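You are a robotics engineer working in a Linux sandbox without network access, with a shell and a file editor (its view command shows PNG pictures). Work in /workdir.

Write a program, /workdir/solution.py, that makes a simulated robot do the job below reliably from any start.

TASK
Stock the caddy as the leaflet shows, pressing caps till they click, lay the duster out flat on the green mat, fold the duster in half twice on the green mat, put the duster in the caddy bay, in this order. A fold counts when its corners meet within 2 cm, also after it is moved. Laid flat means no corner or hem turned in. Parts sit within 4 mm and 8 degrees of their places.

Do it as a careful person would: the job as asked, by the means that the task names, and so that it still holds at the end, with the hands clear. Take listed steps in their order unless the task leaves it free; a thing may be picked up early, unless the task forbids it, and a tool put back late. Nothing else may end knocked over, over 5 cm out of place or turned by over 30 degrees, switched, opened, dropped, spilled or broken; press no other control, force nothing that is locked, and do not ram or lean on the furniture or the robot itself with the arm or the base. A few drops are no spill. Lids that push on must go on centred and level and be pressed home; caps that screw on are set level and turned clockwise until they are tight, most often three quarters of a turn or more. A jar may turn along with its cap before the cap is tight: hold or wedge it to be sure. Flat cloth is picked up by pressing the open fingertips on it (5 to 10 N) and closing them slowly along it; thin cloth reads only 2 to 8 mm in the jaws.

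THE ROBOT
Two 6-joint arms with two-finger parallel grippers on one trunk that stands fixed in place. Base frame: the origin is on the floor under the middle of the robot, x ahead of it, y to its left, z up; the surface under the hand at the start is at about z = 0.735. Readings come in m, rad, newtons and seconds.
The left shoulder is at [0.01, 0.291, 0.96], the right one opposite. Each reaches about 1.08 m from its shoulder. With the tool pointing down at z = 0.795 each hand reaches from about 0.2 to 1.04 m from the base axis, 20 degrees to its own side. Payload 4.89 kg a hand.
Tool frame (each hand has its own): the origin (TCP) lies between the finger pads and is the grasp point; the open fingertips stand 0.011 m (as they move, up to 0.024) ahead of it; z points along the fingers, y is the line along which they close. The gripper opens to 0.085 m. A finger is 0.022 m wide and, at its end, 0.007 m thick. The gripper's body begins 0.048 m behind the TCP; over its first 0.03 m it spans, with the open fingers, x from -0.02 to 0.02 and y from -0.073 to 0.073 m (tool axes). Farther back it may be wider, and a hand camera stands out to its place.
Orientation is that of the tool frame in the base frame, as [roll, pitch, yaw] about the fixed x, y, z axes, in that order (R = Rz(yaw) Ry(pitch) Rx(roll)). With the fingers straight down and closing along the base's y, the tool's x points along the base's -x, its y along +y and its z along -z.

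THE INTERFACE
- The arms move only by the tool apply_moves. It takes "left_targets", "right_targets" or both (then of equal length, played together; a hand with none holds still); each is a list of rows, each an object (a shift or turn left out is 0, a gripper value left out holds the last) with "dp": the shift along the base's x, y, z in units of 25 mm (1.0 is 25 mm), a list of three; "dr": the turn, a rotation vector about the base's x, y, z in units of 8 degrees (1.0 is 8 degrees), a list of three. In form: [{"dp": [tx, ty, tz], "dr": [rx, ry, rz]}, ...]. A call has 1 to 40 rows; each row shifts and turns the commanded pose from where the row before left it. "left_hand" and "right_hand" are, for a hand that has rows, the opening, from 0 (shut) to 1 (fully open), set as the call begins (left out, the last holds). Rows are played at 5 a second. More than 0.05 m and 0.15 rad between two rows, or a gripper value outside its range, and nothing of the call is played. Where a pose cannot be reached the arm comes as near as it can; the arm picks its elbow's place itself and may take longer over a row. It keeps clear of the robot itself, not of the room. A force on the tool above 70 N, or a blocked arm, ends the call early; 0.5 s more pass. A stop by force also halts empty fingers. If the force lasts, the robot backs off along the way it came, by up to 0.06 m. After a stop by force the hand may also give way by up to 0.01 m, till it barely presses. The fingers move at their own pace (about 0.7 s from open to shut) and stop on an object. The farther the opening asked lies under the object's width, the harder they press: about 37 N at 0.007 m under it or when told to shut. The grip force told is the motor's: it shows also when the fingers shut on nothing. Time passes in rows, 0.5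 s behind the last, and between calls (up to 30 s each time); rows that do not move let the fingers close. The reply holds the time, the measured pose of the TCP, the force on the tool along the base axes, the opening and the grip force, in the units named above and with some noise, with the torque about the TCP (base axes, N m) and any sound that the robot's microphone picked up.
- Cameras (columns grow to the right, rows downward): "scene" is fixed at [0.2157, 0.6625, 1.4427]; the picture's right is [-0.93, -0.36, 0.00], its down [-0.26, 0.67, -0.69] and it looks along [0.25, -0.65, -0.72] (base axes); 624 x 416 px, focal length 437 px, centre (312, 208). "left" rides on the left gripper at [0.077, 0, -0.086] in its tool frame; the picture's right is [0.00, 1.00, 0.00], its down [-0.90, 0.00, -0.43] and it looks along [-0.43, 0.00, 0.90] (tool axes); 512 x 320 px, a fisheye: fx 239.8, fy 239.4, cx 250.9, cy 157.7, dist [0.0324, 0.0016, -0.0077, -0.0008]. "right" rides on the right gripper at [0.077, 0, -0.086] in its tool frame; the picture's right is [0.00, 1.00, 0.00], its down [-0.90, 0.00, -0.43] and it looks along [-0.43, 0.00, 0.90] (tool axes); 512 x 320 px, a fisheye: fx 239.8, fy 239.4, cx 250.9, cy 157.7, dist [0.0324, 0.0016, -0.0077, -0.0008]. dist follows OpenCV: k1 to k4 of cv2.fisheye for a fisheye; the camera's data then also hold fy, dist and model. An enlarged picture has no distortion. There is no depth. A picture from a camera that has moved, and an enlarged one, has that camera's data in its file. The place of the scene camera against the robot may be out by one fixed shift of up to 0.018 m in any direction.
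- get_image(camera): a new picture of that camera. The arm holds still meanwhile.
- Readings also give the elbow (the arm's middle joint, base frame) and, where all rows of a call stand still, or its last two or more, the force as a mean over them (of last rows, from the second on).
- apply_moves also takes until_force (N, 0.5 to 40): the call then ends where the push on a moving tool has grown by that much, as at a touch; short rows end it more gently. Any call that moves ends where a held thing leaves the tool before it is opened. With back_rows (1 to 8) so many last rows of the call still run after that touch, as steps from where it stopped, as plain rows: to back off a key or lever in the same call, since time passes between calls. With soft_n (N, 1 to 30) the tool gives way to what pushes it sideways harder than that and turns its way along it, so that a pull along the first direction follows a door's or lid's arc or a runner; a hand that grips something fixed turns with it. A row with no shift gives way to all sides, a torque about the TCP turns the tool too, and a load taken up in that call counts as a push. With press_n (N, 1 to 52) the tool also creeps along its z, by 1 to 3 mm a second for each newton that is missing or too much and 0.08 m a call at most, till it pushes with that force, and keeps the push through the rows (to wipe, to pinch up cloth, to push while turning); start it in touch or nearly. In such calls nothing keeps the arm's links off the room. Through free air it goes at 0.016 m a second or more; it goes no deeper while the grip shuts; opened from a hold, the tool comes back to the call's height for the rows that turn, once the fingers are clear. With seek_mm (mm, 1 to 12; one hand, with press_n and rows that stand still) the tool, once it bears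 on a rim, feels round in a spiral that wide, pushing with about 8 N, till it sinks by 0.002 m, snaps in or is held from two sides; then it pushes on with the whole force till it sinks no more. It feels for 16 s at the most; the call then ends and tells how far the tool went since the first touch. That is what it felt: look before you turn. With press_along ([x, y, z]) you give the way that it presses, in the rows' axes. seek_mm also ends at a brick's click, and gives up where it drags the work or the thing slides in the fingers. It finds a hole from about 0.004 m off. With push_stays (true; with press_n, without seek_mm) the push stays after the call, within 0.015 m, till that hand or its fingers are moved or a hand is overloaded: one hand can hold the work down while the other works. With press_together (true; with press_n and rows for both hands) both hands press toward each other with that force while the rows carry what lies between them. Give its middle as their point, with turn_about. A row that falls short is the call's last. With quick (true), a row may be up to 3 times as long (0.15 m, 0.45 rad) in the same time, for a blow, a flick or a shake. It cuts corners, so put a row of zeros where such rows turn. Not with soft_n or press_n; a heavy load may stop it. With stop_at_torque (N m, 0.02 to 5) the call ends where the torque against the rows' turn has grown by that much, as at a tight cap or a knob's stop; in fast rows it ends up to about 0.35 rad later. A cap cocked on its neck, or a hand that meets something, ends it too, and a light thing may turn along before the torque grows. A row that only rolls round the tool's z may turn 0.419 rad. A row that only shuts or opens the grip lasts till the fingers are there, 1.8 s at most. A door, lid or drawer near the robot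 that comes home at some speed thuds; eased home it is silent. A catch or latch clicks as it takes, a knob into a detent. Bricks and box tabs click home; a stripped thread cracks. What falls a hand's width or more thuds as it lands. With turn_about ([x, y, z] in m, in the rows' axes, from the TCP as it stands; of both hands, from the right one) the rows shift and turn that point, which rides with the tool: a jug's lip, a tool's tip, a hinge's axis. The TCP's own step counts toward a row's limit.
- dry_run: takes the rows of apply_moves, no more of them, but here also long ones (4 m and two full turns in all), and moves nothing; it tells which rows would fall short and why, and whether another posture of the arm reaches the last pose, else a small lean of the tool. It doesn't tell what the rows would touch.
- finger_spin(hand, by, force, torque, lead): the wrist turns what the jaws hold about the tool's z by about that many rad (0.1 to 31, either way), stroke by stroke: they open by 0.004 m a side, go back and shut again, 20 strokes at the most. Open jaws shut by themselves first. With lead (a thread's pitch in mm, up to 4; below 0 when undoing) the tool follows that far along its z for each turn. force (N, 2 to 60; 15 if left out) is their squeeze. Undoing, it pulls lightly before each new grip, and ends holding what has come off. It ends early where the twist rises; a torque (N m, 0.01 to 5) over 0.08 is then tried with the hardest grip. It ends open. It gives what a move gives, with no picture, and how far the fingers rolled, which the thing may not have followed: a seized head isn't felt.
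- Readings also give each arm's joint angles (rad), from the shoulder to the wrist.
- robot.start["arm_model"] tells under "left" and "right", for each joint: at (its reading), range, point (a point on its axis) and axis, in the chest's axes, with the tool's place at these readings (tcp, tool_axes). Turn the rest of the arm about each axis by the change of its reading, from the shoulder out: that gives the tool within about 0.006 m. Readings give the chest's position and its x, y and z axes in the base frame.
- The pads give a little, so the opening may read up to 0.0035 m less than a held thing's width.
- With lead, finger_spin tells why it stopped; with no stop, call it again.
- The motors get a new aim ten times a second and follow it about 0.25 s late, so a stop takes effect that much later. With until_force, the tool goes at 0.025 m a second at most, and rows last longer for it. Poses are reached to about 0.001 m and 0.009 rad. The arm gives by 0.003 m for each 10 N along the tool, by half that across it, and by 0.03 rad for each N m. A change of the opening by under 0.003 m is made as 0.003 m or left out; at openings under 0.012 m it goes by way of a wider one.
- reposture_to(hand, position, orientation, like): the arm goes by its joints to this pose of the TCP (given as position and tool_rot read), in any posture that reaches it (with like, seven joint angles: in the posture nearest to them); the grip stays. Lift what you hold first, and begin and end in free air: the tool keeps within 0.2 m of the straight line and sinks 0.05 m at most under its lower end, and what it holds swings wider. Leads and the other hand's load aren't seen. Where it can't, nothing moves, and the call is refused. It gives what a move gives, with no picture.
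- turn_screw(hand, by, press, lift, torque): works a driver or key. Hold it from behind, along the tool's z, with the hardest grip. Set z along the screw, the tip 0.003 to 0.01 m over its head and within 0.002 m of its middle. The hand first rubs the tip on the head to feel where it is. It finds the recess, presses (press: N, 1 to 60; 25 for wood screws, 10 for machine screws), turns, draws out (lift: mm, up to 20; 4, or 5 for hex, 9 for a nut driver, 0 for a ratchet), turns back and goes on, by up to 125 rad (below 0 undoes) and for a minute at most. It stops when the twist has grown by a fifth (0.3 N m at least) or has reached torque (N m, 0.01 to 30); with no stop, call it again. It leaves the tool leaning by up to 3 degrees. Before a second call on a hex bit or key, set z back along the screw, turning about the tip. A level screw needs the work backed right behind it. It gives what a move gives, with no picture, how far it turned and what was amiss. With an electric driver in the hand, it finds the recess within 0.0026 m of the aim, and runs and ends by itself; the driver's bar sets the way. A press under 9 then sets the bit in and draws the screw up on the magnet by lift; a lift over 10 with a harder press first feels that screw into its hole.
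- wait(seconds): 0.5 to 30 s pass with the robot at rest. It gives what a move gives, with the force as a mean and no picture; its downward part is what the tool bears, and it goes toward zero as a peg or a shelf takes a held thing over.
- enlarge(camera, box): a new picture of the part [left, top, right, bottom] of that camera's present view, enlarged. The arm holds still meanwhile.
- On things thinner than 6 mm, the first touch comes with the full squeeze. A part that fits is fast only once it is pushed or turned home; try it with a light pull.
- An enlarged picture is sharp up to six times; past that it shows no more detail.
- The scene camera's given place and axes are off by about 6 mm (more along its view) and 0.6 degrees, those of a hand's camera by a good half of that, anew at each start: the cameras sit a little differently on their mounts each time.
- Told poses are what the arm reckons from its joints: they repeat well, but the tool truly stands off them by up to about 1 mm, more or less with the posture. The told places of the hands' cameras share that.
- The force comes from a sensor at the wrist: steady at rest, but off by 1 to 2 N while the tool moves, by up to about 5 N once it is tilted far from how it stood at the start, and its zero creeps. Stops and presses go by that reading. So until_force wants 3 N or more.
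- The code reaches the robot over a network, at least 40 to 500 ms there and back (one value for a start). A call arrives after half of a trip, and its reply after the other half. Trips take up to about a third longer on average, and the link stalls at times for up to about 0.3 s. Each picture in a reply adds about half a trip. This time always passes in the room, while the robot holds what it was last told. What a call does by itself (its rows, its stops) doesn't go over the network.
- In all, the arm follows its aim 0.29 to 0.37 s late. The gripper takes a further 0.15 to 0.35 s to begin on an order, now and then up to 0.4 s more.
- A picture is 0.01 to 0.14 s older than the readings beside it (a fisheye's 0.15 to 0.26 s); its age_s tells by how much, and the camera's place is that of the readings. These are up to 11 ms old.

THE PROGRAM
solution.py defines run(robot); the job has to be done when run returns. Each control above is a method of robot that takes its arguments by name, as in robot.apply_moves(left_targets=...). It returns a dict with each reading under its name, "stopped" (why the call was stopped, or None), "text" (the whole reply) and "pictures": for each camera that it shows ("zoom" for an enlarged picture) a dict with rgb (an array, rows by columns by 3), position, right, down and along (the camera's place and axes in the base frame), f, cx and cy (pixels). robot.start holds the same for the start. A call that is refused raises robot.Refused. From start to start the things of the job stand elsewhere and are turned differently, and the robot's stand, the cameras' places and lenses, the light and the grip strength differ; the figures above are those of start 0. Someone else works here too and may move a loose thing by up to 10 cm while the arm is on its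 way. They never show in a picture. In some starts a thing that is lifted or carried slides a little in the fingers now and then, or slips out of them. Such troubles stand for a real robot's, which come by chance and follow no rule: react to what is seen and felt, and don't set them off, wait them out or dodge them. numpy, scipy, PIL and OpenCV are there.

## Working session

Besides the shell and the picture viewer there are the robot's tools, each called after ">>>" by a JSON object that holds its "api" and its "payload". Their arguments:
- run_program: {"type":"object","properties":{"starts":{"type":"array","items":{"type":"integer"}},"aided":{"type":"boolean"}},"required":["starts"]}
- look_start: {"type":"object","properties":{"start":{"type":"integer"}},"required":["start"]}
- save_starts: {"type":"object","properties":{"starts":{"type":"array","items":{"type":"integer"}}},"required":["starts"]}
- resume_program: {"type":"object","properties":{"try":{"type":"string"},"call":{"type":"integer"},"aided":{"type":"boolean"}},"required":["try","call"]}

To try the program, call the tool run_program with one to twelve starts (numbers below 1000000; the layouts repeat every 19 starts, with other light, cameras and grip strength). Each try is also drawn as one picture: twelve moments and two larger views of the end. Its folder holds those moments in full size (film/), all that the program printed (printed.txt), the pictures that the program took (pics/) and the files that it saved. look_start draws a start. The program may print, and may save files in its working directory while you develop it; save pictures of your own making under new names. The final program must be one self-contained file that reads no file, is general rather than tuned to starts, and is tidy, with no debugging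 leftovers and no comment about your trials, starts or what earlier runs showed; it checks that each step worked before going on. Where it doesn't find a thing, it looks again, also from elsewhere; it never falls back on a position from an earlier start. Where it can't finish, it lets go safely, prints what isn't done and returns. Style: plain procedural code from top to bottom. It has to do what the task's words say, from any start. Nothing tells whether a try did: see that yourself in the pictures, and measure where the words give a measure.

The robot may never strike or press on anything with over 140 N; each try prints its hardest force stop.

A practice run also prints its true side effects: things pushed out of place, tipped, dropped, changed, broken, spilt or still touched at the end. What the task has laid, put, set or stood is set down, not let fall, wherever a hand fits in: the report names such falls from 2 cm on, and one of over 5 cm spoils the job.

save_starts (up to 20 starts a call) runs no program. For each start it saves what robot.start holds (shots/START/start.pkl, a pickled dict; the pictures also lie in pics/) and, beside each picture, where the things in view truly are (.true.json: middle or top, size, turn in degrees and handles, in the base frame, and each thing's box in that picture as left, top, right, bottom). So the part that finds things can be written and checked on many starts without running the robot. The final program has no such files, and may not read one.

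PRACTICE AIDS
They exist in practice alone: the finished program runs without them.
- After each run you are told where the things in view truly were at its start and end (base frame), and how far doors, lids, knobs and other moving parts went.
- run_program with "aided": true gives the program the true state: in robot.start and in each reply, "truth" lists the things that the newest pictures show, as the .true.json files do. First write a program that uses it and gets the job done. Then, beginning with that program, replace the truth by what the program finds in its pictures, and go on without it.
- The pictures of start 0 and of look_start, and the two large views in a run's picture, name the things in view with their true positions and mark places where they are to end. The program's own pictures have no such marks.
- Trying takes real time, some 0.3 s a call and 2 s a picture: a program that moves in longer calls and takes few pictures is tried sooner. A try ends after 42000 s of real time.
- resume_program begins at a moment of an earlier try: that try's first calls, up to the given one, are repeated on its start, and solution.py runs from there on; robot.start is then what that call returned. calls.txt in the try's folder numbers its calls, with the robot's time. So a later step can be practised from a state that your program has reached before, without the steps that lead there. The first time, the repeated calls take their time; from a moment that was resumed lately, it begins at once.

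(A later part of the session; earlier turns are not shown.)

>>> {"api": "run_program", "payload": {"starts": [213,214,215,217,218,219,220,221,222,223,224,225]}}

```text
start 213: the program ran to its end; ended at 2067 s after 1272 calls; force stops 0; side effects: none; picture: runs/102_start213/film.png
truly, at the start (base frame, m): cleaning caddy middle [0.434, -0.035, 0.749], turned 15.0 degrees; cleaner bottle middle [0.686, -0.258, 0.779], turned 174.0 degrees; swab tube middle [0.332, -0.275, 0.77], turned -112.0 degrees; dusting brush middle [0.371, -0.35, 0.775], turned -29.0 degrees; air blower middle [0.32, -0.519, 0.787], turned 99.0 degrees; bottle cap middle [0.538, -0.222, 0.747], turned 150.0 degrees; tube cap middle [0.356, -0.423, 0.745], turned 83.0 degrees; brush cap middle [0.609, -0.357, 0.749], turned -76.0 degrees; duster middle [0.669, -0.2, 0.757], its own corners [[0.614, -0.227, 0.736], [0.59, -0.154, 0.736], [0.736, -0.223, 0.748], [0.76, -0.273, 0.748]], 20% lying open; green mat top [0.465, 0.179, 0.737], turned -89.0 degrees; caddy bay top [0.44, -0.059, 0.742], turned 15.0 degrees; short antenna middle [0.6, -0.499, 0.784], turned 91.0 degrees; radio housing middle [0.531, -0.57, 0.795], turned -89.0 degrees; leaflet middle [0.794, 0.158, 0.868], turned -89.0 degrees; antenna holder middle [0.6, -0.499, 0.747], turned -89.0 degrees; channel knob middle [0.43, -0.522, 0.745], turned 91.0 degrees
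truly, at the end (base frame, m): cleaning caddy middle [0.438, -0.072, 0.749], turned 35.0 degrees; cleaner bottle middle [0.319, -0.034, 0.786], turned 128.0 degrees; swab tube middle [0.359, -0.006, 0.777], turned -20.0 degrees; dusting brush middle [0.394, 0.02, 0.783], turned 18.0 degrees; air blower middle [0.435, 0.049, 0.795], turned -180.0 degrees; bottle cap middle [0.319, -0.034, 0.827], turned -166.0 degrees; tube cap middle [0.359, -0.006, 0.809], turned 180.0 degrees; brush cap middle [0.394, 0.019, 0.809], turned -95.0 degrees; duster middle [0.434, -0.08, 0.747], its own corners [[0.53, -0.089, 0.75], [0.529, -0.093, 0.75], [0.53, -0.084, 0.761], [0.531, -0.091, 0.749]], 26% lying open; green mat top [0.465, 0.179, 0.737], turned -89.0 degrees; caddy bay top [0.452, -0.092, 0.742], turned 35.0 degrees; radio housing middle [0.531, -0.57, 0.795], turned -89.0 degrees; red tape gun middle [0.429, 0.493, 0.764], turned 11.0 degrees; short antenna middle [0.6, -0.499, 0.784], turned 91.0 degrees; channel knob middle [0.43, -0.522, 0.745], turned 91.0 degrees; spares carton right top flap middle [0.501, 0.71, 0.74], turned to -0.0 degrees (shut 90.0, open 0.0)
truly, parts that move: spares carton right top flap turns from 90 (shut) to 0 (open) degrees: -0 at the start, -0 to -0 on the way, -0 at the end; spares carton right wall turns from 90 (shut) to 0 (open) degrees: 2 at the start, 2 to 2 on the way, 2 at the end; spares carton back wall turns from 90 (shut) to 0 (open) degrees: 178 at the start, 178 to 178 on the way, 178 at the end; spares carton back top flap turns from 90 (shut) to 0 (open) degrees: 0 at the start, 0 to 0 on the way, 0 at the end; spares carton back bottom flap turns from 90 (shut) to 0 (open) degrees: 0 at the start, 0 to 0 on the way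, 0 at the end
not done: put the caddy back; check the caddy - the caddy can't be moved back

start 214: the program ran to its end; ended at 1879 s after 1067 calls; force stops 0; side effects: none; picture: runs/102_start214/film.png
truly, at the start (base frame, m): cleaning caddy middle [0.469, -0.051, 0.749], turned 176.0 degrees; cleaner bottle middle [0.514, -0.304, 0.779], turned -54.0 degrees; swab tube middle [0.421, -0.316, 0.77], turned -65.0 degrees; dusting brush middle [0.62, -0.139, 0.775], turned -63.0 degrees; air blower middle [0.795, -0.252, 0.787], turned 152.0 degrees; bottle cap middle [0.701, -0.278, 0.747], turned -35.0 degrees; tube cap middle [0.576, -0.314, 0.745], turned 58.0 degrees; brush cap middle [0.74, -0.373, 0.749], turned 121.0 degrees; duster middle [0.774, -0.116, 0.755], its own corners [[0.708, -0.15, 0.736], [0.695, -0.077, 0.756], [0.865, -0.1, 0.736], [0.831, -0.179, 0.743]], 23% lying open; green mat top [0.61, 0.227, 0.737], turned -94.0 degrees; caddy bay top [0.471, -0.027, 0.742], turned 176.0 degrees; radio housing middle [0.608, -0.525, 0.795], turned -94.0 degrees; short antenna middle [0.683, -0.461, 0.784], turned 86.0 degrees; antenna holder middle [0.683, -0.461, 0.747], turned -94.0 degrees; channel knob middle [0.512, -0.468, 0.745], turned 86.0 degrees; volume knob middle [0.476, -0.545, 0.743], turned 86.0 degrees
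truly, at the end (base frame, m): cleaning caddy middle [0.471, -0.05, 0.749], turned 176.0 degrees; cleaner bottle middle [0.539, -0.155, 0.785], turned -33.0 degrees; swab tube middle [0.491, -0.152, 0.776], turned -123.0 degrees; dusting brush middle [0.447, -0.149, 0.781], turned -70.0 degrees; air blower middle [0.396, -0.147, 0.793], turned 101.0 degrees; bottle cap middle [0.539, -0.156, 0.826], turned -17.0 degrees; tube cap middle [0.491, -0.153, 0.807], turned 57.0 degrees; brush cap middle [0.447, -0.15, 0.807], turned -111.0 degrees; duster middle [0.457, -0.041, 0.747], its own corners [[0.527, 0.026, 0.756], [0.533, 0.018, 0.749], [0.527, 0.027, 0.75], [0.53, 0.024, 0.744]], 27% lying open; green mat top [0.61, 0.227, 0.737], turned -94.0 degrees; caddy bay top [0.472, -0.025, 0.742], turned 176.0 degrees; radio housing middle [0.608, -0.525, 0.795], turned -94.0 degrees; channel knob middle [0.512, -0.468, 0.745], turned 86.0 degrees; red tape gun middle [0.602, 0.542, 0.764], turned 6.0 degrees; volume knob middle [0.476, -0.545, 0.743], turned 86.0 degrees; short antenna middle [0.683, -0.461, 0.784], turned 86.0 degrees
truly, parts that move: spares carton right bottom flap turns from 90 (shut) to 0 (open) degrees: -0 at the start, -0 to -0 on the way, -0 at the end; spares carton back bottom flap turns from 90 (shut) to 0 (open) degrees: 0 at the start, 0 to 0 on the way, 0 at the end; spares carton right wall turns from 90 (shut) to 0 (open) degrees: 2 at the start, 2 to 2 on the way, 2 at the end; spares carton back wall turns from 90 (shut) to 0 (open) degrees: 178 at the start, 178 to 178 on the way, 178 at the end; spares carton right top flap turns from 90 (shut) to 0 (open) degrees: -0 at the start, -0 to -0 on the way, -0 at the end; spares carton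 back top flap turns from 90 (shut) to 0 (open) degrees: 0 at the start, 0 to 0 on the way, 0 at the end

start 215: the program ran to its end; ended at 3407 s after 1724 calls; force stops 0; side effects: none; picture: runs/102_start215/film.png
truly, at the start (base frame, m): cleaning caddy middle [0.45, 0.02, 0.749], turned 1.0 degrees; cleaner bottle middle [0.683, -0.187, 0.779], turned 134.0 degrees; swab tube middle [0.416, -0.159, 0.77], turned -113.0 degrees; dusting brush middle [0.42, -0.247, 0.775], turned 179.0 degrees; air blower middle [0.491, -0.188, 0.787], turned -41.0 degrees; bottle cap middle [0.605, -0.207, 0.747], turned 1.0 degrees; tube cap middle [0.619, -0.076, 0.745], turned 112.0 degrees; brush cap middle [0.729, -0.095, 0.749], turned 32.0 degrees; duster middle [0.709, 0.032, 0.755], its own corners [[0.651, -0.014, 0.736], [0.624, 0.056, 0.756], [0.795, 0.064, 0.736], [0.777, -0.02, 0.743]], 23% lying open; green mat top [0.484, 0.338, 0.737], turned -84.0 degrees; caddy bay top [0.45, -0.005, 0.742], turned 1.0 degrees; short antenna middle [0.683, -0.324, 0.784], turned 96.0 degrees; radio housing middle [0.621, -0.401, 0.795], turned -84.0 degrees; leaflet middle [0.825, 0.335, 0.868], turned -84.0 degrees; antenna holder middle [0.683, -0.324, 0.747], turned -84.0 degrees; channel knob middle [0.516, -0.363, 0.745], turned 96.0 degrees
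truly, at the end (base frame, m): cleaning caddy middle [0.451, 0.013, 0.748], turned 5.0 degrees; cleaner bottle middle [0.368, 0.106, 0.785], turned 85.0 degrees; swab tube middle [0.416, 0.111, 0.776], turned 132.0 degrees; dusting brush middle [0.46, 0.115, 0.781], turned 176.0 degrees; air blower middle [0.508, 0.119, 0.793], turned -48.0 degrees; bottle cap middle [0.368, 0.106, 0.826], turned -13.0 degrees; tube cap middle [0.416, 0.111, 0.807], turned 77.0 degrees; brush cap middle [0.46, 0.115, 0.807], turned -43.0 degrees; duster middle [0.442, 0.005, 0.746], its own corners [[0.521, -0.048, 0.753], [0.525, -0.049, 0.743], [0.525, -0.052, 0.749], [0.518, -0.054, 0.753]], 26% lying open; green mat top [0.484, 0.338, 0.737], turned -84.0 degrees; caddy bay top [0.453, -0.012, 0.741], turned 5.0 degrees; radio housing middle [0.621, -0.401, 0.795], turned -84.0 degrees; red tape gun middle [0.419, 0.647, 0.764], turned 16.0 degrees; volume knob middle [0.495, -0.445, 0.743], turned 96.0 degrees; channel knob middle [0.516, -0.363, 0.745], turned 96.0 degrees; short antenna middle [0.683, -0.324, 0.784], turned 96.0 degrees
truly, parts that move: spares carton right top flap turns from 90 (shut) to 0 (open) degrees: -0 at the start, -0 to -0 on the way, -0 at the end; spares carton right wall turns from 90 (shut) to 0 (open) degrees: 2 at the start, 2 to 2 on the way, 2 at the end; spares carton right bottom flap turns from 90 (shut) to 0 (open) degrees: -0 at the start, -0 to -0 on the way, -0 at the end; spares carton back top flap turns from 90 (shut) to 0 (open) degrees: 0 at the start, 0 to 0 on the way, 0 at the end; spares carton back wall turns from 90 (shut) to 0 (open) degrees: 178 at the start, 178 to 178 on the way, 178 at the end; spares carton back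 bottom flap turns from 90 (shut) to 0 (open) degrees: 0 at the start, 0 to 0 on the way, 0 at the end

start 217: the program ran to its end; ended at 1113 s after 697 calls; force stops 0; side effects: none; picture: runs/102_start217/film.png
truly, at the start (base frame, m): cleaning caddy middle [0.427, 0.073, 0.749], turned -13.0 degrees; cleaner bottle middle [0.548, -0.149, 0.779], turned -127.0 degrees; swab tube middle [0.617, -0.165, 0.77], turned -22.0 degrees; dusting brush middle [0.503, -0.336, 0.775], turned 158.0 degrees; air blower middle [0.398, -0.262, 0.787], turned -16.0 degrees; bottle cap middle [0.714, -0.2, 0.747], turned -107.0 degrees; tube cap middle [0.316, -0.268, 0.745], turned -72.0 degrees; brush cap middle [0.557, -0.217, 0.749], turned 40.0 degrees; duster middle [0.69, -0.027, 0.755], its own corners [[0.627, -0.066, 0.736], [0.608, 0.007, 0.756], [0.779, -0.004, 0.736], [0.751, -0.086, 0.743]], 23% lying open; green mat top [0.502, 0.304, 0.737], turned -90.0 degrees; caddy bay top [0.422, 0.05, 0.742], turned -13.0 degrees; short antenna middle [0.622, -0.377, 0.784], turned 90.0 degrees; leaflet middle [0.832, 0.282, 0.868], turned -92.0 degrees; radio housing middle [0.552, -0.447, 0.795], turned -90.0 degrees; antenna holder middle [0.622, -0.377, 0.747], turned -90.0 degrees; channel knob middle [0.452, -0.396, 0.745], turned 90.0 degrees
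truly, at the end (base frame, m): cleaning caddy middle [0.427, 0.075, 0.749], turned -13.0 degrees; cleaner bottle middle [0.377, 0.189, 0.788], turned -43.0 degrees; swab tube middle [0.424, 0.178, 0.778], turned -37.0 degrees; dusting brush middle [0.467, 0.168, 0.784], turned 150.0 degrees; air blower middle [0.516, 0.157, 0.796], turned -32.0 degrees; bottle cap middle [0.377, 0.189, 0.828], turned -129.0 degrees; tube cap middle [0.424, 0.178, 0.81], turned -102.0 degrees; brush cap middle [0.467, 0.168, 0.81], turned -65.0 degrees; duster middle [0.419, 0.074, 0.747], its own corners [[0.478, -0.005, 0.745], [0.473, -0.011, 0.745], [0.48, -0.003, 0.746], [0.477, -0.007, 0.742]], 26% lying open; green mat top [0.502, 0.304, 0.737], turned -90.0 degrees; caddy bay top [0.421, 0.051, 0.742], turned -13.0 degrees; radio housing middle [0.552, -0.447, 0.795], turned -90.0 degrees; red tape gun middle [0.474, 0.618, 0.764], turned 10.0 degrees; channel knob middle [0.452, -0.396, 0.745], turned 90.0 degrees; short antenna middle [0.622, -0.377, 0.784], turned 90.0 degrees; volume knob middle [0.421, -0.476, 0.743], turned 90.0 degrees
truly, parts that move: spares carton right wall turns from 90 (shut) to 0 (open) degrees: 2 at the start, 2 to 2 on the way, 2 at the end; spares carton right top flap turns from 90 (shut) to 0 (open) degrees: -0 at the start, -0 to -0 on the way, -0 at the end; spares carton right bottom flap turns from 90 (shut) to 0 (open) degrees: -0 at the start, -0 to -0 on the way, -0 at the end; spares carton back wall turns from 90 (shut) to 0 (open) degrees: 178 at the start, 178 to 178 on the way, 178 at the end; spares carton back bottom flap turns from 90 (shut) to 0 (open) degrees: 0 at the start, 0 to 0 on the way, 0 at the end

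start 218: the program ran to its end; ended at 976 s after 633 calls; force stops 0; side effects: none; picture: runs/102_start218/film.png
truly, at the start (base frame, m): cleaning caddy middle [0.499, 0.014, 0.749], turned 22.0 degrees; cleaner bottle middle [0.436, -0.324, 0.779], turned 172.0 degrees; swab tube middle [0.665, -0.182, 0.77], turned -115.0 degrees; dusting brush middle [0.682, -0.348, 0.775], turned 102.0 degrees; air blower middle [0.781, -0.234, 0.787], turned -26.0 degrees; bottle cap middle [0.403, -0.267, 0.747], turned -64.0 degrees; tube cap middle [0.488, -0.407, 0.745], turned -170.0 degrees; brush cap middle [0.392, -0.182, 0.749], turned 173.0 degrees; duster middle [0.791, -0.118, 0.756], its own corners [[0.739, -0.153, 0.736], [0.708, -0.085, 0.736], [0.819, -0.141, 0.784], [0.84, -0.211, 0.736]], 20% lying open; green mat top [0.543, 0.23, 0.737], turned -86.0 degrees; caddy bay top [0.509, -0.008, 0.742], turned 22.0 degrees; radio housing middle [0.655, -0.513, 0.795], turned -86.0 degrees; short antenna middle [0.72, -0.438, 0.784], turned 94.0 degrees; channel knob middle [0.552, -0.471, 0.745], turned 94.0 degrees; antenna holder middle [0.72, -0.438, 0.747], turned -86.0 degrees; volume knob middle [0.528, -0.553, 0.743], turned 94.0 degrees
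truly, at the end (base frame, m): cleaning caddy middle [0.5, 0.012, 0.749], turned 23.0 degrees; cleaner bottle middle [0.393, 0.076, 0.788], turned 108.0 degrees; swab tube middle [0.437, 0.094, 0.778], turned -102.0 degrees; dusting brush middle [0.478, 0.112, 0.784], turned 143.0 degrees; air blower middle [0.524, 0.131, 0.796], turned -65.0 degrees; bottle cap middle [0.393, 0.076, 0.828], turned -168.0 degrees; tube cap middle [0.437, 0.094, 0.81], turned -131.0 degrees; brush cap middle [0.478, 0.111, 0.81], turned 70.0 degrees; duster middle [0.494, 0.005, 0.747], its own corners [[0.586, -0.025, 0.75], [0.586, -0.035, 0.749], [0.587, -0.022, 0.752], [0.588, -0.028, 0.742]], 27% lying open; green mat top [0.543, 0.23, 0.737], turned -86.0 degrees; caddy bay top [0.51, -0.01, 0.742], turned 23.0 degrees; red tape gun middle [0.489, 0.541, 0.764], turned 14.0 degrees; channel knob middle [0.552, -0.471, 0.745], turned 94.0 degrees; radio housing middle [0.655, -0.513, 0.795], turned -86.0 degrees; volume knob middle [0.528, -0.553, 0.743], turned 94.0 degrees; spares carton right wall middle [0.459, 0.755, 0.74], turned to 2.0 degrees (shut 90.0, open 0.0)
truly, parts that move: spares carton right wall turns from 90 (shut) to 0 (open) degrees: 2 at the start, 2 to 2 on the way, 2 at the end; spares carton right bottom flap turns from 90 (shut) to 0 (open) degrees: -0 at the start, -0 to -0 on the way, -0 at the end; spares carton back wall turns from 90 (shut) to 0 (open) degrees: 178 at the start, 178 to 178 on the way, 178 at the end; spares carton right top flap turns from 90 (shut) to 0 (open) degrees: -0 at the start, -0 to -0 on the way, -0 at the end; spares carton back top flap turns from 90 (shut) to 0 (open) degrees: 0 at the start, 0 to 0 on the way,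 0 at the end

start 219: the program ran to its end; ended at 1143 s after 731 calls; force stops 0; side effects: none; picture: runs/102_start219/film.png
truly, at the start (base frame, m): cleaning caddy middle [0.559, -0.126, 0.749], turned -173.0 degrees; cleaner bottle middle [0.831, -0.364, 0.779], turned -97.0 degrees; swab tube middle [0.428, -0.458, 0.77], turned 99.0 degrees; dusting brush middle [0.749, -0.344, 0.775], turned 35.0 degrees; air blower middle [0.669, -0.457, 0.787], turned 7.0 degrees; bottle cap middle [0.688, -0.343, 0.747], turned 108.0 degrees; tube cap middle [0.62, -0.521, 0.745], turned -6.0 degrees; brush cap middle [0.437, -0.565, 0.749], turned 157.0 degrees; duster middle [0.78, -0.197, 0.755], its own corners [[0.716, -0.236, 0.736], [0.698, -0.163, 0.756], [0.869, -0.175, 0.736], [0.841, -0.257, 0.743]], 23% lying open; green mat top [0.593, 0.134, 0.737], turned -91.0 degrees; caddy bay top [0.556, -0.102, 0.742], turned -173.0 degrees; short antenna middle [0.711, -0.548, 0.784], turned 89.0 degrees; radio housing middle [0.64, -0.617, 0.795], turned -91.0 degrees; antenna holder middle [0.711, -0.548, 0.747], turned -91.0 degrees; channel knob middle [0.541, -0.566, 0.745], turned 89.0 degrees; volume knob middle [0.51, -0.646, 0.743], turned 89.0 degrees
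truly, at the end (base frame, m): cleaning caddy middle [0.559, -0.128, 0.749], turned -173.0 degrees; cleaner bottle middle [0.644, -0.219, 0.785], turned -119.0 degrees; swab tube middle [0.596, -0.225, 0.776], turned 168.0 degrees; dusting brush middle [0.553, -0.23, 0.781], turned 56.0 degrees; air blower middle [0.503, -0.236, 0.793], turned 28.0 degrees; bottle cap middle [0.644, -0.219, 0.826], turned 115.0 degrees; tube cap middle [0.596, -0.225, 0.807], turned 84.0 degrees; brush cap middle [0.553, -0.23, 0.807], turned -59.0 degrees; duster middle [0.543, -0.12, 0.746], its own corners [[0.603, -0.042, 0.753], [0.608, -0.044, 0.754], [0.599, -0.04, 0.756], [0.603, -0.043, 0.744]], 26% lying open; green mat top [0.593, 0.134, 0.737], turned -91.0 degrees; caddy bay top [0.556, -0.103, 0.742], turned -173.0 degrees; spares carton right bottom flap middle [0.463, 0.665, 0.74], turned to -0.0 degrees (shut 90.0, open 0.0); spares carton back bottom flap middle [0.46, 0.7, 0.747], turned to 0.0 degrees (shut 90.0, open 0.0); red tape gun middle [0.565, 0.448, 0.764], turned 9.0 degrees; spares carton right wall middle [0.553, 0.664, 0.74], turned to 2.0 degrees (shut 90.0, open 0.0); spares carton back wall middle [0.554, 0.699, 0.747], turned to 178.0 degrees (shut 90.0, open 0.0)
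truly, parts that move: spares carton right bottom flap turns from 90 (shut) to 0 (open) degrees: -0 at the start, -0 to -0 on the way, -0 at the end; spares carton back bottom flap turns from 90 (shut) to 0 (open) degrees: 0 at the start, 0 to 0 on the way, 0 at the end; spares carton right wall turns from 90 (shut) to 0 (open) degrees: 2 at the start, 2 to 2 on the way, 2 at the end; spares carton back wall turns from 90 (shut) to 0 (open) degrees: 178 at the start, 178 to 178 on the way, 178 at the end; spares carton right top flap turns from 90 (shut) to 0 (open) degrees: -0 at the start, -0 to -0 on the way, -0 at the end; spares carton back top flap turns from 90 (shut) to 0 (open) degrees: 0 at the start, 0 to 0 on the way, 0 at the end

start 220: the program ran to its end; ended at 1149 s after 689 calls; force stops 0; side effects: none; picture: runs/102_start220/film.png
truly, at the start (base frame, m): cleaning caddy middle [0.452, 0.062, 0.749], turned -106.0 degrees; cleaner bottle middle [0.529, -0.114, 0.779], turned 40.0 degrees; swab tube middle [0.666, -0.192, 0.77], turned -98.0 degrees; dusting brush middle [0.401, -0.302, 0.775], turned 24.0 degrees; air blower middle [0.541, -0.282, 0.787], turned -162.0 degrees; bottle cap middle [0.403, -0.122, 0.747], turned -128.0 degrees; tube cap middle [0.336, -0.199, 0.745], turned 25.0 degrees; brush cap middle [0.763, -0.316, 0.749], turned -132.0 degrees; duster middle [0.693, -0.084, 0.755], its own corners [[0.641, -0.099, 0.736], [0.617, -0.038, 0.736], [0.719, -0.107, 0.784], [0.728, -0.184, 0.736]], 20% lying open; green mat top [0.537, 0.274, 0.737], turned -93.0 degrees; caddy bay top [0.428, 0.069, 0.742], turned -106.0 degrees; short antenna middle [0.62, -0.412, 0.784], turned 87.0 degrees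; leaflet middle [0.873, 0.237, 0.868], turned -94.0 degrees; radio housing middle [0.546, -0.478, 0.795], turned -93.0 degrees; antenna holder middle [0.62, -0.412, 0.747], turned -93.0 degrees; channel knob middle [0.45, -0.422, 0.745], turned 87.0 degrees
truly, at the end (base frame, m): cleaning caddy middle [0.449, 0.062, 0.749], turned -106.0 degrees; cleaner bottle middle [0.567, 0.106, 0.787], turned 38.0 degrees; swab tube middle [0.554, 0.06, 0.777], turned -77.0 degrees; dusting brush middle [0.542, 0.018, 0.782], turned 101.0 degrees; air blower middle [0.528, -0.031, 0.793], turned -90.0 degrees; bottle cap middle [0.567, 0.106, 0.828], turned -149.0 degrees; tube cap middle [0.554, 0.06, 0.809], turned -44.0 degrees; brush cap middle [0.542, 0.018, 0.808], turned 146.0 degrees; duster middle [0.435, 0.048, 0.746], its own corners [[0.38, 0.13, 0.743], [0.382, 0.13, 0.745], [0.383, 0.132, 0.754], [0.376, 0.125, 0.754]], 26% lying open; green mat top [0.537, 0.274, 0.737], turned -93.0 degrees; caddy bay top [0.426, 0.069, 0.742], turned -106.0 degrees; radio housing middle [0.546, -0.478, 0.795], turned -93.0 degrees; red tape gun middle [0.525, 0.589, 0.764], turned 7.0 degrees; channel knob middle [0.45, -0.422, 0.745], turned 87.0 degrees; short antenna middle [0.62, -0.412, 0.784], turned 87.0 degrees; volume knob middle [0.415, -0.5, 0.743], turned 87.0 degrees
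truly, parts that move: spares carton right bottom flap turns from 90 (shut) to 0 (open) degrees: -0 at the start, -0 to -0 on the way, -0 at the end; spares carton right wall turns from 90 (shut) to 0 (open) degrees: 2 at the start, 2 to 2 on the way, 2 at the end; spares carton back bottom flap turns from 90 (shut) to 0 (open) degrees: 0 at the start, 0 to 0 on the way, 0 at the end; spares carton back wall turns from 90 (shut) to 0 (open) degrees: 178 at the start, 178 to 178 on the way, 178 at the end; spares carton right top flap turns from 90 (shut) to 0 (open) degrees: -0 at the start, -0 to -0 on the way, -0 at the end; spares carton back top flap turns from 90 (shut) to 0 (open) degrees: 0 at the start, 0 to 0 on the way, 0 at the end

start 221: the program ran to its end; ended at 3648 s after 1811 calls; force stops 0; side effects: none; picture: runs/102_start221/film.png
truly, at the start (base frame, m): cleaning caddy middle [0.51, -0.046, 0.749], turned -133.0 degrees; cleaner bottle middle [0.51, -0.388, 0.779], turned -142.0 degrees; swab tube middle [0.442, -0.386, 0.77], turned 68.0 degrees; dusting brush middle [0.419, -0.248, 0.775], turned -148.0 degrees; air blower middle [0.821, -0.299, 0.787], turned -164.0 degrees; bottle cap middle [0.57, -0.285, 0.747], turned 70.0 degrees; tube cap middle [0.73, -0.301, 0.745], turned -172.0 degrees; brush cap middle [0.637, -0.399, 0.749], turned -9.0 degrees; duster middle [0.789, -0.116, 0.756], its own corners [[0.737, -0.14, 0.736], [0.707, -0.078, 0.739], [0.842, -0.135, 0.736], [0.822, -0.209, 0.736]], 20% lying open; green mat top [0.587, 0.231, 0.737], turned -91.0 degrees; caddy bay top [0.492, -0.029, 0.742], turned -133.0 degrees; short antenna middle [0.7, -0.451, 0.784], turned 89.0 degrees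; radio housing middle [0.629, -0.52, 0.795], turned -91.0 degrees; channel knob middle [0.53, -0.468, 0.745], turned 89.0 degrees; antenna holder middle [0.7, -0.451, 0.747], turned -91.0 degrees; volume knob middle [0.499, -0.547, 0.743], turned 89.0 degrees
truly, at the end (base frame, m): cleaning caddy middle [0.509, -0.045, 0.749], turned -133.0 degrees; cleaner bottle middle [0.634, -0.061, 0.785], turned -57.0 degrees; swab tube middle [0.601, -0.096, 0.776], turned 165.0 degrees; dusting brush middle [0.571, -0.127, 0.781], turned -108.0 degrees; air blower middle [0.536, -0.165, 0.793], turned -117.0 degrees; bottle cap middle [0.634, -0.061, 0.826], turned 127.0 degrees; tube cap middle [0.601, -0.096, 0.807], turned -57.0 degrees; brush cap middle [0.571, -0.128, 0.807], turned 26.0 degrees; duster middle [0.491, -0.051, 0.746], its own corners [[0.484, 0.047, 0.748], [0.484, 0.047, 0.744], [0.484, 0.046, 0.757], [0.491, 0.046, 0.757]], 27% lying open; green mat top [0.587, 0.231, 0.737], turned -91.0 degrees; caddy bay top [0.491, -0.028, 0.742], turned -133.0 degrees; radio housing middle [0.629, -0.52, 0.795], turned -91.0 degrees; red tape gun middle [0.562, 0.546, 0.764], turned 9.0 degrees; channel knob middle [0.53, -0.468, 0.745], turned 89.0 degrees; volume knob middle [0.499, -0.547, 0.743], turned 89.0 degrees; short antenna middle [0.7, -0.451, 0.784], turned 89.0 degrees
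truly, parts that move: spares carton right bottom flap turns from 90 (shut) to 0 (open) degrees: -0 at the start, -0 to -0 on the way, -0 at the end; spares carton right wall turns from 90 (shut) to 0 (open) degrees: 2 at the start, 2 to 2 on the way, 2 at the end; spares carton back bottom flap turns from 90 (shut) to 0 (open) degrees: 0 at the start, 0 to 0 on the way, 0 at the end; spares carton back wall turns from 90 (shut) to 0 (open) degrees: 178 at the start, 178 to 178 on the way, 178 at the end; spares carton right top flap turns from 90 (shut) to 0 (open) degrees: -0 at the start, -0 to -0 on the way, -0 at the end; spares carton back top flap turns from 90 (shut) to 0 (open) degrees: 0 at the start, 0 to 0 on the way, 0 at the end

start 222: the program ran to its end; ended at 1458 s after 914 calls; force stops 0; side effects: none; picture: runs/102_start222/film.png
truly, at the start (base frame, m): cleaning caddy middle [0.543, 0.019, 0.749], turned -172.0 degrees; cleaner bottle middle [0.684, -0.173, 0.779], turned -92.0 degrees; swab tube middle [0.467, -0.287, 0.77], turned -89.0 degrees; dusting brush middle [0.835, -0.236, 0.775], turned 44.0 degrees; air blower middle [0.563, -0.196, 0.787], turned 171.0 degrees; bottle cap middle [0.6, -0.303, 0.747], turned -79.0 degrees; tube cap middle [0.436, -0.193, 0.745], turned -112.0 degrees; brush cap middle [0.824, -0.129, 0.749], turned 153.0 degrees; duster middle [0.834, -0.021, 0.755], its own corners [[0.775, -0.066, 0.736], [0.749, 0.004, 0.756], [0.92, 0.01, 0.736], [0.901, -0.074, 0.743]], 23% lying open; green mat top [0.612, 0.288, 0.737], turned -84.0 degrees; caddy bay top [0.54, 0.043, 0.742], turned -172.0 degrees; red tape gun middle [0.551, 0.597, 0.764], turned 16.0 degrees; channel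 knob middle [0.636, -0.413, 0.745], turned 96.0 degrees; leaflet middle [0.953, 0.281, 0.868], turned -84.0 degrees; radio housing middle [0.74, -0.453, 0.795], turned -84.0 degrees; short antenna middle [0.803, -0.377, 0.784], turned 96.0 degrees
truly, at the end (base frame, m): cleaning caddy middle [0.543, 0.02, 0.749], turned -172.0 degrees; cleaner bottle middle [0.63, -0.07, 0.785], turned -71.0 degrees; swab tube middle [0.583, -0.077, 0.776], turned -93.0 degrees; dusting brush middle [0.539, -0.083, 0.781], turned 48.0 degrees; air blower middle [0.488, -0.089, 0.793], turned 169.0 degrees; bottle cap middle [0.63, -0.07, 0.826], turned -69.0 degrees; tube cap middle [0.583, -0.077, 0.807], turned 150.0 degrees; brush cap middle [0.539, -0.083, 0.807], turned -62.0 degrees; duster middle [0.529, 0.024, 0.746], its own corners [[0.593, 0.101, 0.75], [0.591, 0.101, 0.749], [0.591, 0.1, 0.746], [0.58, 0.103, 0.749]], 25% lying open; green mat top [0.612, 0.288, 0.737], turned -84.0 degrees; caddy bay top [0.539, 0.044, 0.742], turned -172.0 degrees; red tape gun middle [0.551, 0.597, 0.764], turned 16.0 degrees; volume knob middle [0.614, -0.496, 0.743], turned 96.0 degrees; channel knob middle [0.636, -0.413, 0.745], turned 96.0 degrees; radio housing middle [0.74, -0.453, 0.795], turned -84.0 degrees; spares carton right bottom flap middle [0.427, 0.802, 0.74], turned to -0.0 degrees (shut 90.0, open 0.0)
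truly, parts that move: spares carton right bottom flap turns from 90 (shut) to 0 (open) degrees: -0 at the start, -0 to -0 on the way, -0 at the end; spares carton right wall turns from 90 (shut) to 0 (open) degrees: 2 at the start, 2 to 2 on the way, 2 at the end; spares carton back bottom flap turns from 90 (shut) to 0 (open) degrees: 0 at the start, 0 to 0 on the way, 0 at the end; spares carton back wall turns from 90 (shut) to 0 (open) degrees: 178 at the start, 178 to 178 on the way, 178 at the end; spares carton right top flap turns from 90 (shut) to 0 (open) degrees: -0 at the start, -0 to -0 on the way, -0 at the end; spares carton back top flap turns from 90 (shut) to 0 (open) degrees: 0 at the start, 0 to 0 on the way, 0 at the end

start 223: the program ran to its end; ended at 1952 s after 1106 calls; force stops 0; side effects: none; picture: runs/102_start223/film.png
truly, at the start (base frame, m): cleaning caddy middle [0.534, 0.063, 0.749], turned 19.0 degrees; cleaner bottle middle [0.713, -0.251, 0.779], turned -138.0 degrees; swab tube middle [0.533, -0.123, 0.77], turned -13.0 degrees; dusting brush middle [0.603, -0.288, 0.775], turned 60.0 degrees; air blower middle [0.459, -0.228, 0.787], turned -78.0 degrees; bottle cap middle [0.647, -0.16, 0.747], turned -66.0 degrees; tube cap middle [0.443, -0.14, 0.745], turned -32.0 degrees; brush cap middle [0.673, -0.327, 0.749], turned -81.0 degrees; duster middle [0.798, -0.026, 0.752], its own corners [[0.732, -0.074, 0.736], [0.708, 0.011, 0.744], [0.853, -0.033, 0.736], [0.829, -0.119, 0.736]], 24% lying open; green mat top [0.603, 0.316, 0.737], turned -88.0 degrees; caddy bay top [0.542, 0.04, 0.742], turned 19.0 degrees; leaflet middle [0.931, 0.306, 0.868], turned -90.0 degrees; channel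 knob middle [0.578, -0.385, 0.745], turned 92.0 degrees; short antenna middle [0.747, -0.361, 0.784], turned 92.0 degrees; radio housing middle [0.679, -0.433, 0.795], turned -88.0 degrees; red tape gun middle [0.564, 0.629, 0.764], turned 12.0 degrees
truly, at the end (base frame, m): cleaning caddy middle [0.536, 0.061, 0.749], turned 19.0 degrees; cleaner bottle middle [0.433, 0.131, 0.787], turned -31.0 degrees; swab tube middle [0.478, 0.147, 0.778], turned -93.0 degrees; dusting brush middle [0.521, 0.162, 0.783], turned 162.0 degrees; air blower middle [0.568, 0.179, 0.795], turned -68.0 degrees; bottle cap middle [0.433, 0.131, 0.828], turned -57.0 degrees; tube cap middle [0.478, 0.147, 0.809], turned -57.0 degrees; brush cap middle [0.521, 0.162, 0.809], turned 34.0 degrees; duster middle [0.529, 0.054, 0.746], its own corners [[0.617, 0.017, 0.758], [0.616, 0.011, 0.744], [0.621, 0.021, 0.747], [0.62, 0.017, 0.743]], 26% lying open; green mat top [0.603, 0.316, 0.737], turned -88.0 degrees; caddy bay top [0.544, 0.038, 0.742], turned 19.0 degrees; red tape gun middle [0.564, 0.629, 0.764], turned 12.0 degrees; volume knob middle [0.55, -0.466, 0.743], turned 92.0 degrees; radio housing middle [0.679, -0.433, 0.795], turned -88.0 degrees; channel knob middle [0.578, -0.385, 0.745], turned 92.0 degrees; short antenna middle [0.747, -0.361, 0.784], turned 92.0 degrees
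truly, parts that move: spares carton right bottom flap turns from 90 (shut) to 0 (open) degrees: -0 at the start, -0 to -0 on the way, -0 at the end; spares carton right top flap turns from 90 (shut) to 0 (open) degrees: -0 at the start, -0 to -0 on the way, -0 at the end; spares carton right wall turns from 90 (shut) to 0 (open) degrees: 2 at the start, 2 to 2 on the way, 2 at the end; spares carton back top flap turns from 90 (shut) to 0 (open) degrees: 0 at the start, 0 to 0 on the way, 0 at the end

start 224: the program ran to its end; ended at 3597 s after 1857 calls; force stops 0; side effects: none; picture: runs/102_start224/film.png
truly, at the start (base frame, m): cleaning caddy middle [0.554, -0.035, 0.749], turned 65.0 degrees; cleaner bottle middle [0.503, -0.372, 0.779], turned 90.0 degrees; swab tube middle [0.669, -0.415, 0.77], turned 64.0 degrees; dusting brush middle [0.461, -0.317, 0.775], turned 146.0 degrees; air blower middle [0.444, -0.248, 0.787], turned -83.0 degrees; bottle cap middle [0.675, -0.221, 0.747], turned -176.0 degrees; tube cap middle [0.771, -0.16, 0.745], turned 12.0 degrees; brush cap middle [0.562, -0.463, 0.749], turned 28.0 degrees; duster middle [0.839, -0.075, 0.754], its own corners [[0.751, -0.135, 0.741], [0.757, -0.052, 0.742], [0.9, -0.083, 0.756], [0.885, -0.158, 0.736]], 20% lying open; green mat top [0.58, 0.242, 0.737], turned -84.0 degrees; caddy bay top [0.576, -0.045, 0.742], turned 65.0 degrees; leaflet middle [0.921, 0.24, 0.868], turned -84.0 degrees; short antenna middle [0.78, -0.419, 0.784], turned 96.0 degrees; radio housing middle [0.718, -0.497, 0.795], turned -84.0 degrees; channel knob middle [0.613, -0.458, 0.745], turned 96.0 degrees; antenna holder middle [0.78, -0.419, 0.747], turned -84.0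 degrees
truly, at the end (base frame, m): cleaning caddy middle [0.555, -0.19, 0.748], turned 113.0 degrees; cleaner bottle middle [0.49, -0.297, 0.785], turned 124.0 degrees; swab tube middle [0.472, -0.253, 0.776], turned -172.0 degrees; dusting brush middle [0.455, -0.212, 0.781], turned -73.0 degrees; air blower middle [0.435, -0.166, 0.793], turned 24.0 degrees; bottle cap middle [0.49, -0.297, 0.826], turned -172.0 degrees; tube cap middle [0.472, -0.253, 0.807], turned 42.0 degrees; brush cap middle [0.455, -0.212, 0.807], turned 133.0 degrees; duster middle [0.564, -0.197, 0.745], its own corners [[0.591, -0.101, 0.747], [0.595, -0.105, 0.742], [0.59, -0.109, 0.764], [0.603, -0.109, 0.746]], 27% lying open; green mat top [0.58, 0.242, 0.737], turned -84.0 degrees; caddy bay top [0.577, -0.181, 0.741], turned 113.0 degrees; red tape gun middle [0.514, 0.551, 0.764], turned 16.0 degrees; channel knob middle [0.613, -0.458, 0.745], turned 96.0 degrees; volume knob middle [0.593, -0.541, 0.743], turned 96.0 degrees; spares carton right wall middle [0.476, 0.764, 0.74], turned to 2.0 degrees (shut 90.0, open 0.0); radio housing middle [0.718, -0.497, 0.795], turned -84.0 degrees
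truly, parts that move: spares carton right wall turns from 90 (shut) to 0 (open) degrees: 2 at the start, 2 to 2 on the way, 2 at the end; spares carton right bottom flap turns from 90 (shut) to 0 (open) degrees: -0 at the start, -0 to -0 on the way, -0 at the end; spares carton back wall turns from 90 (shut) to 0 (open) degrees: 178 at the start, 178 to 178 on the way, 178 at the end; spares carton back bottom flap turns from 90 (shut) to 0 (open) degrees: 0 at the start, 0 to 0 on the way, 0 at the end; spares carton right top flap turns from 90 (shut) to 0 (open) degrees: -0 at the start, -0 to -0 on the way, -0 at the end; spares carton back top flap turns from 90 (shut) to 0 (open) degrees: 0 at the start, 0 to 0 on the way, 0 at the end
not done: put the caddy back; check the caddy - the caddy can't be moved back

start 225: the program ran to its end; ended at 3678 s after 2289 calls; force stops 0; side effects: none; picture: runs/102_start225/film.png
truly, at the start (base frame, m): cleaning caddy middle [0.445, -0.045, 0.749], turned -131.0 degrees; cleaner bottle middle [0.32, -0.412, 0.779], turned -7.0 degrees; swab tube middle [0.314, -0.276, 0.77], turned 110.0 degrees; dusting brush middle [0.401, -0.341, 0.775], turned -1.0 degrees; air blower middle [0.781, -0.395, 0.787], turned 36.0 degrees; bottle cap middle [0.494, -0.422, 0.747], turned -166.0 degrees; tube cap middle [0.39, -0.429, 0.745], turned 147.0 degrees; brush cap middle [0.514, -0.288, 0.749], turned -146.0 degrees; duster middle [0.692, -0.175, 0.754], its own corners [[0.586, -0.208, 0.748], [0.606, -0.134, 0.751], [0.77, -0.174, 0.736], [0.746, -0.242, 0.738]], 23% lying open; green mat top [0.533, 0.199, 0.737], turned -95.0 degrees; caddy bay top [0.427, -0.029, 0.742], turned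 -131.0 degrees; short antenna middle [0.596, -0.49, 0.784], turned 85.0 degrees; antenna holder middle [0.596, -0.49, 0.747], turned -95.0 degrees; radio housing middle [0.52, -0.553, 0.795], turned -95.0 degrees; leaflet middle [0.86, 0.146, 0.868], turned -96.0 degrees; channel knob middle [0.425, -0.495, 0.745], turned 85.0 degrees
truly, at the end (base frame, m): cleaning caddy middle [0.445, -0.043, 0.749], turned -131.0 degrees; cleaner bottle middle [0.57, -0.053, 0.785], turned 70.0 degrees; swab tube middle [0.539, -0.089, 0.776], turned 146.0 degrees; dusting brush middle [0.51, -0.123, 0.781], turned 57.0 degrees; air blower middle [0.478, -0.161, 0.793], turned 94.0 degrees; bottle cap middle [0.571, -0.054, 0.826], turned 118.0 degrees; tube cap middle [0.539, -0.089, 0.807], turned -116.0 degrees; brush cap middle [0.51, -0.123, 0.807], turned -30.0 degrees; duster middle [0.426, -0.05, 0.746], its own corners [[0.415, 0.046, 0.762], [0.416, 0.049, 0.744], [0.414, 0.049, 0.744], [0.421, 0.047, 0.754]], 27% lying open; green mat top [0.533, 0.199, 0.737], turned -95.0 degrees; caddy bay top [0.427, -0.027, 0.742], turned -131.0 degrees; radio housing middle [0.52, -0.553, 0.795], turned -95.0 degrees; short antenna middle [0.596, -0.49, 0.784], turned 85.0 degrees; red tape gun middle [0.53, 0.514, 0.764], turned 5.0 degrees; channel knob middle [0.425, -0.495, 0.745], turned 85.0 degrees; antenna holder middle [0.596, -0.49, 0.747], turned -95.0 degrees
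truly, parts that move: spares carton right bottom flap turns from 90 (shut) to 0 (open) degrees: -0 at the start, -0 to -0 on the way, -0 at the end; spares carton right wall turns from 90 (shut) to 0 (open) degrees: 2 at the start, 2 to 2 on the way, 2 at the end; spares carton back bottom flap turns from 90 (shut) to 0 (open) degrees: 0 at the start, 0 to 0 on the way, 0 at the end; spares carton back wall turns from 90 (shut) to 0 (open) degrees: 178 at the start, 178 to 178 on the way, 178 at the end; spares carton right top flap turns from 90 (shut) to 0 (open) degrees: -0 at the start, -0 to -0 on the way, -0 at the end; spares carton back top flap turns from 90 (shut) to 0 (open) degrees: 0 at the start, 0 to 0 on the way, 0 at the end
trying again: the bottle cap can't be picked up
```

```bash
cd /workdir; ls; wc -l solution.py src/*.py; diff solution.py old/final_102.py && echo same
```

```text
__pycache__
build.py
c5.py
c6.py
c7.py
c8.py
cal.py
cc.py
cls.py
cls2.py
cls3.py
cls4.py
cls5.py
cn.py
colstat.py
corners.pkl
corners.py
crop.py
cz.py
devlib.py
e1.py
e2.py
e3.py
e4.py
e5.py
ed.py
edges.pkl
f2.py
f3.py
f4.py
gv.py
hv.py
ims.py
last.sh
lev.py
lg.sh
log.txt
mkcal.py
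mock.py
mont.py
mounts.pkl
mv.py
old
pairs.pkl
pics
pk.py
plans.py
pp.py
prof.py
runs
s1.py
s2.py
s3.py
s5.py
s6.py
s7.py
s8.py
satstat.py
seq.py
seqs.pkl
shots
show.sh
solution.py
src
st.py
start0
steps.sh
strips.pkl
sv.py
t1.py
t193.py
t193b.py
t193c.py
t2.py
t210.py
t_find.py
tend.py
tend2.py
tflow.py
tips.py
tm.py
truth.py
two.sh
v
vw.py
  1911 solution.py
    91 src/dev_head.py
     8 src/m_bottle.py
    24 src/m_chat.py
    30 src/m_data.py
    30 src/m_drag.py
    34 src/m_dwell.py
    25 src/m_flow.py
    10 src/m_fold.py
     9 src/m_full.py
     9 src/m_job.py
    14 src/m_job2.py
    34 src/m_lift.py
    12 src/m_loop.py
    39 src/m_move.py
     1 src/m_none.py
    30 src/m_pics.py
    43 src/m_pin.py
    69 src/m_rub.py
    51 src/m_scoop.py
    51 src/m_scoop049.py
     9 src/m_smooth.py
    10 src/m_spread.py
     8 src/m_stock.py
    48 src/m_tent.py
    13 src/m_turn.py
    18 src/m_two.py
    23 src/m_x.py
   323 src/old_air.py
   367 src/p1_base.py
   712 src/p2_parts.py
   518 src/p3_cloth.py
   315 src/p4_fold.py
    55 src/p5_run.py
    28 src/x_head.py
  4972 total
same
```

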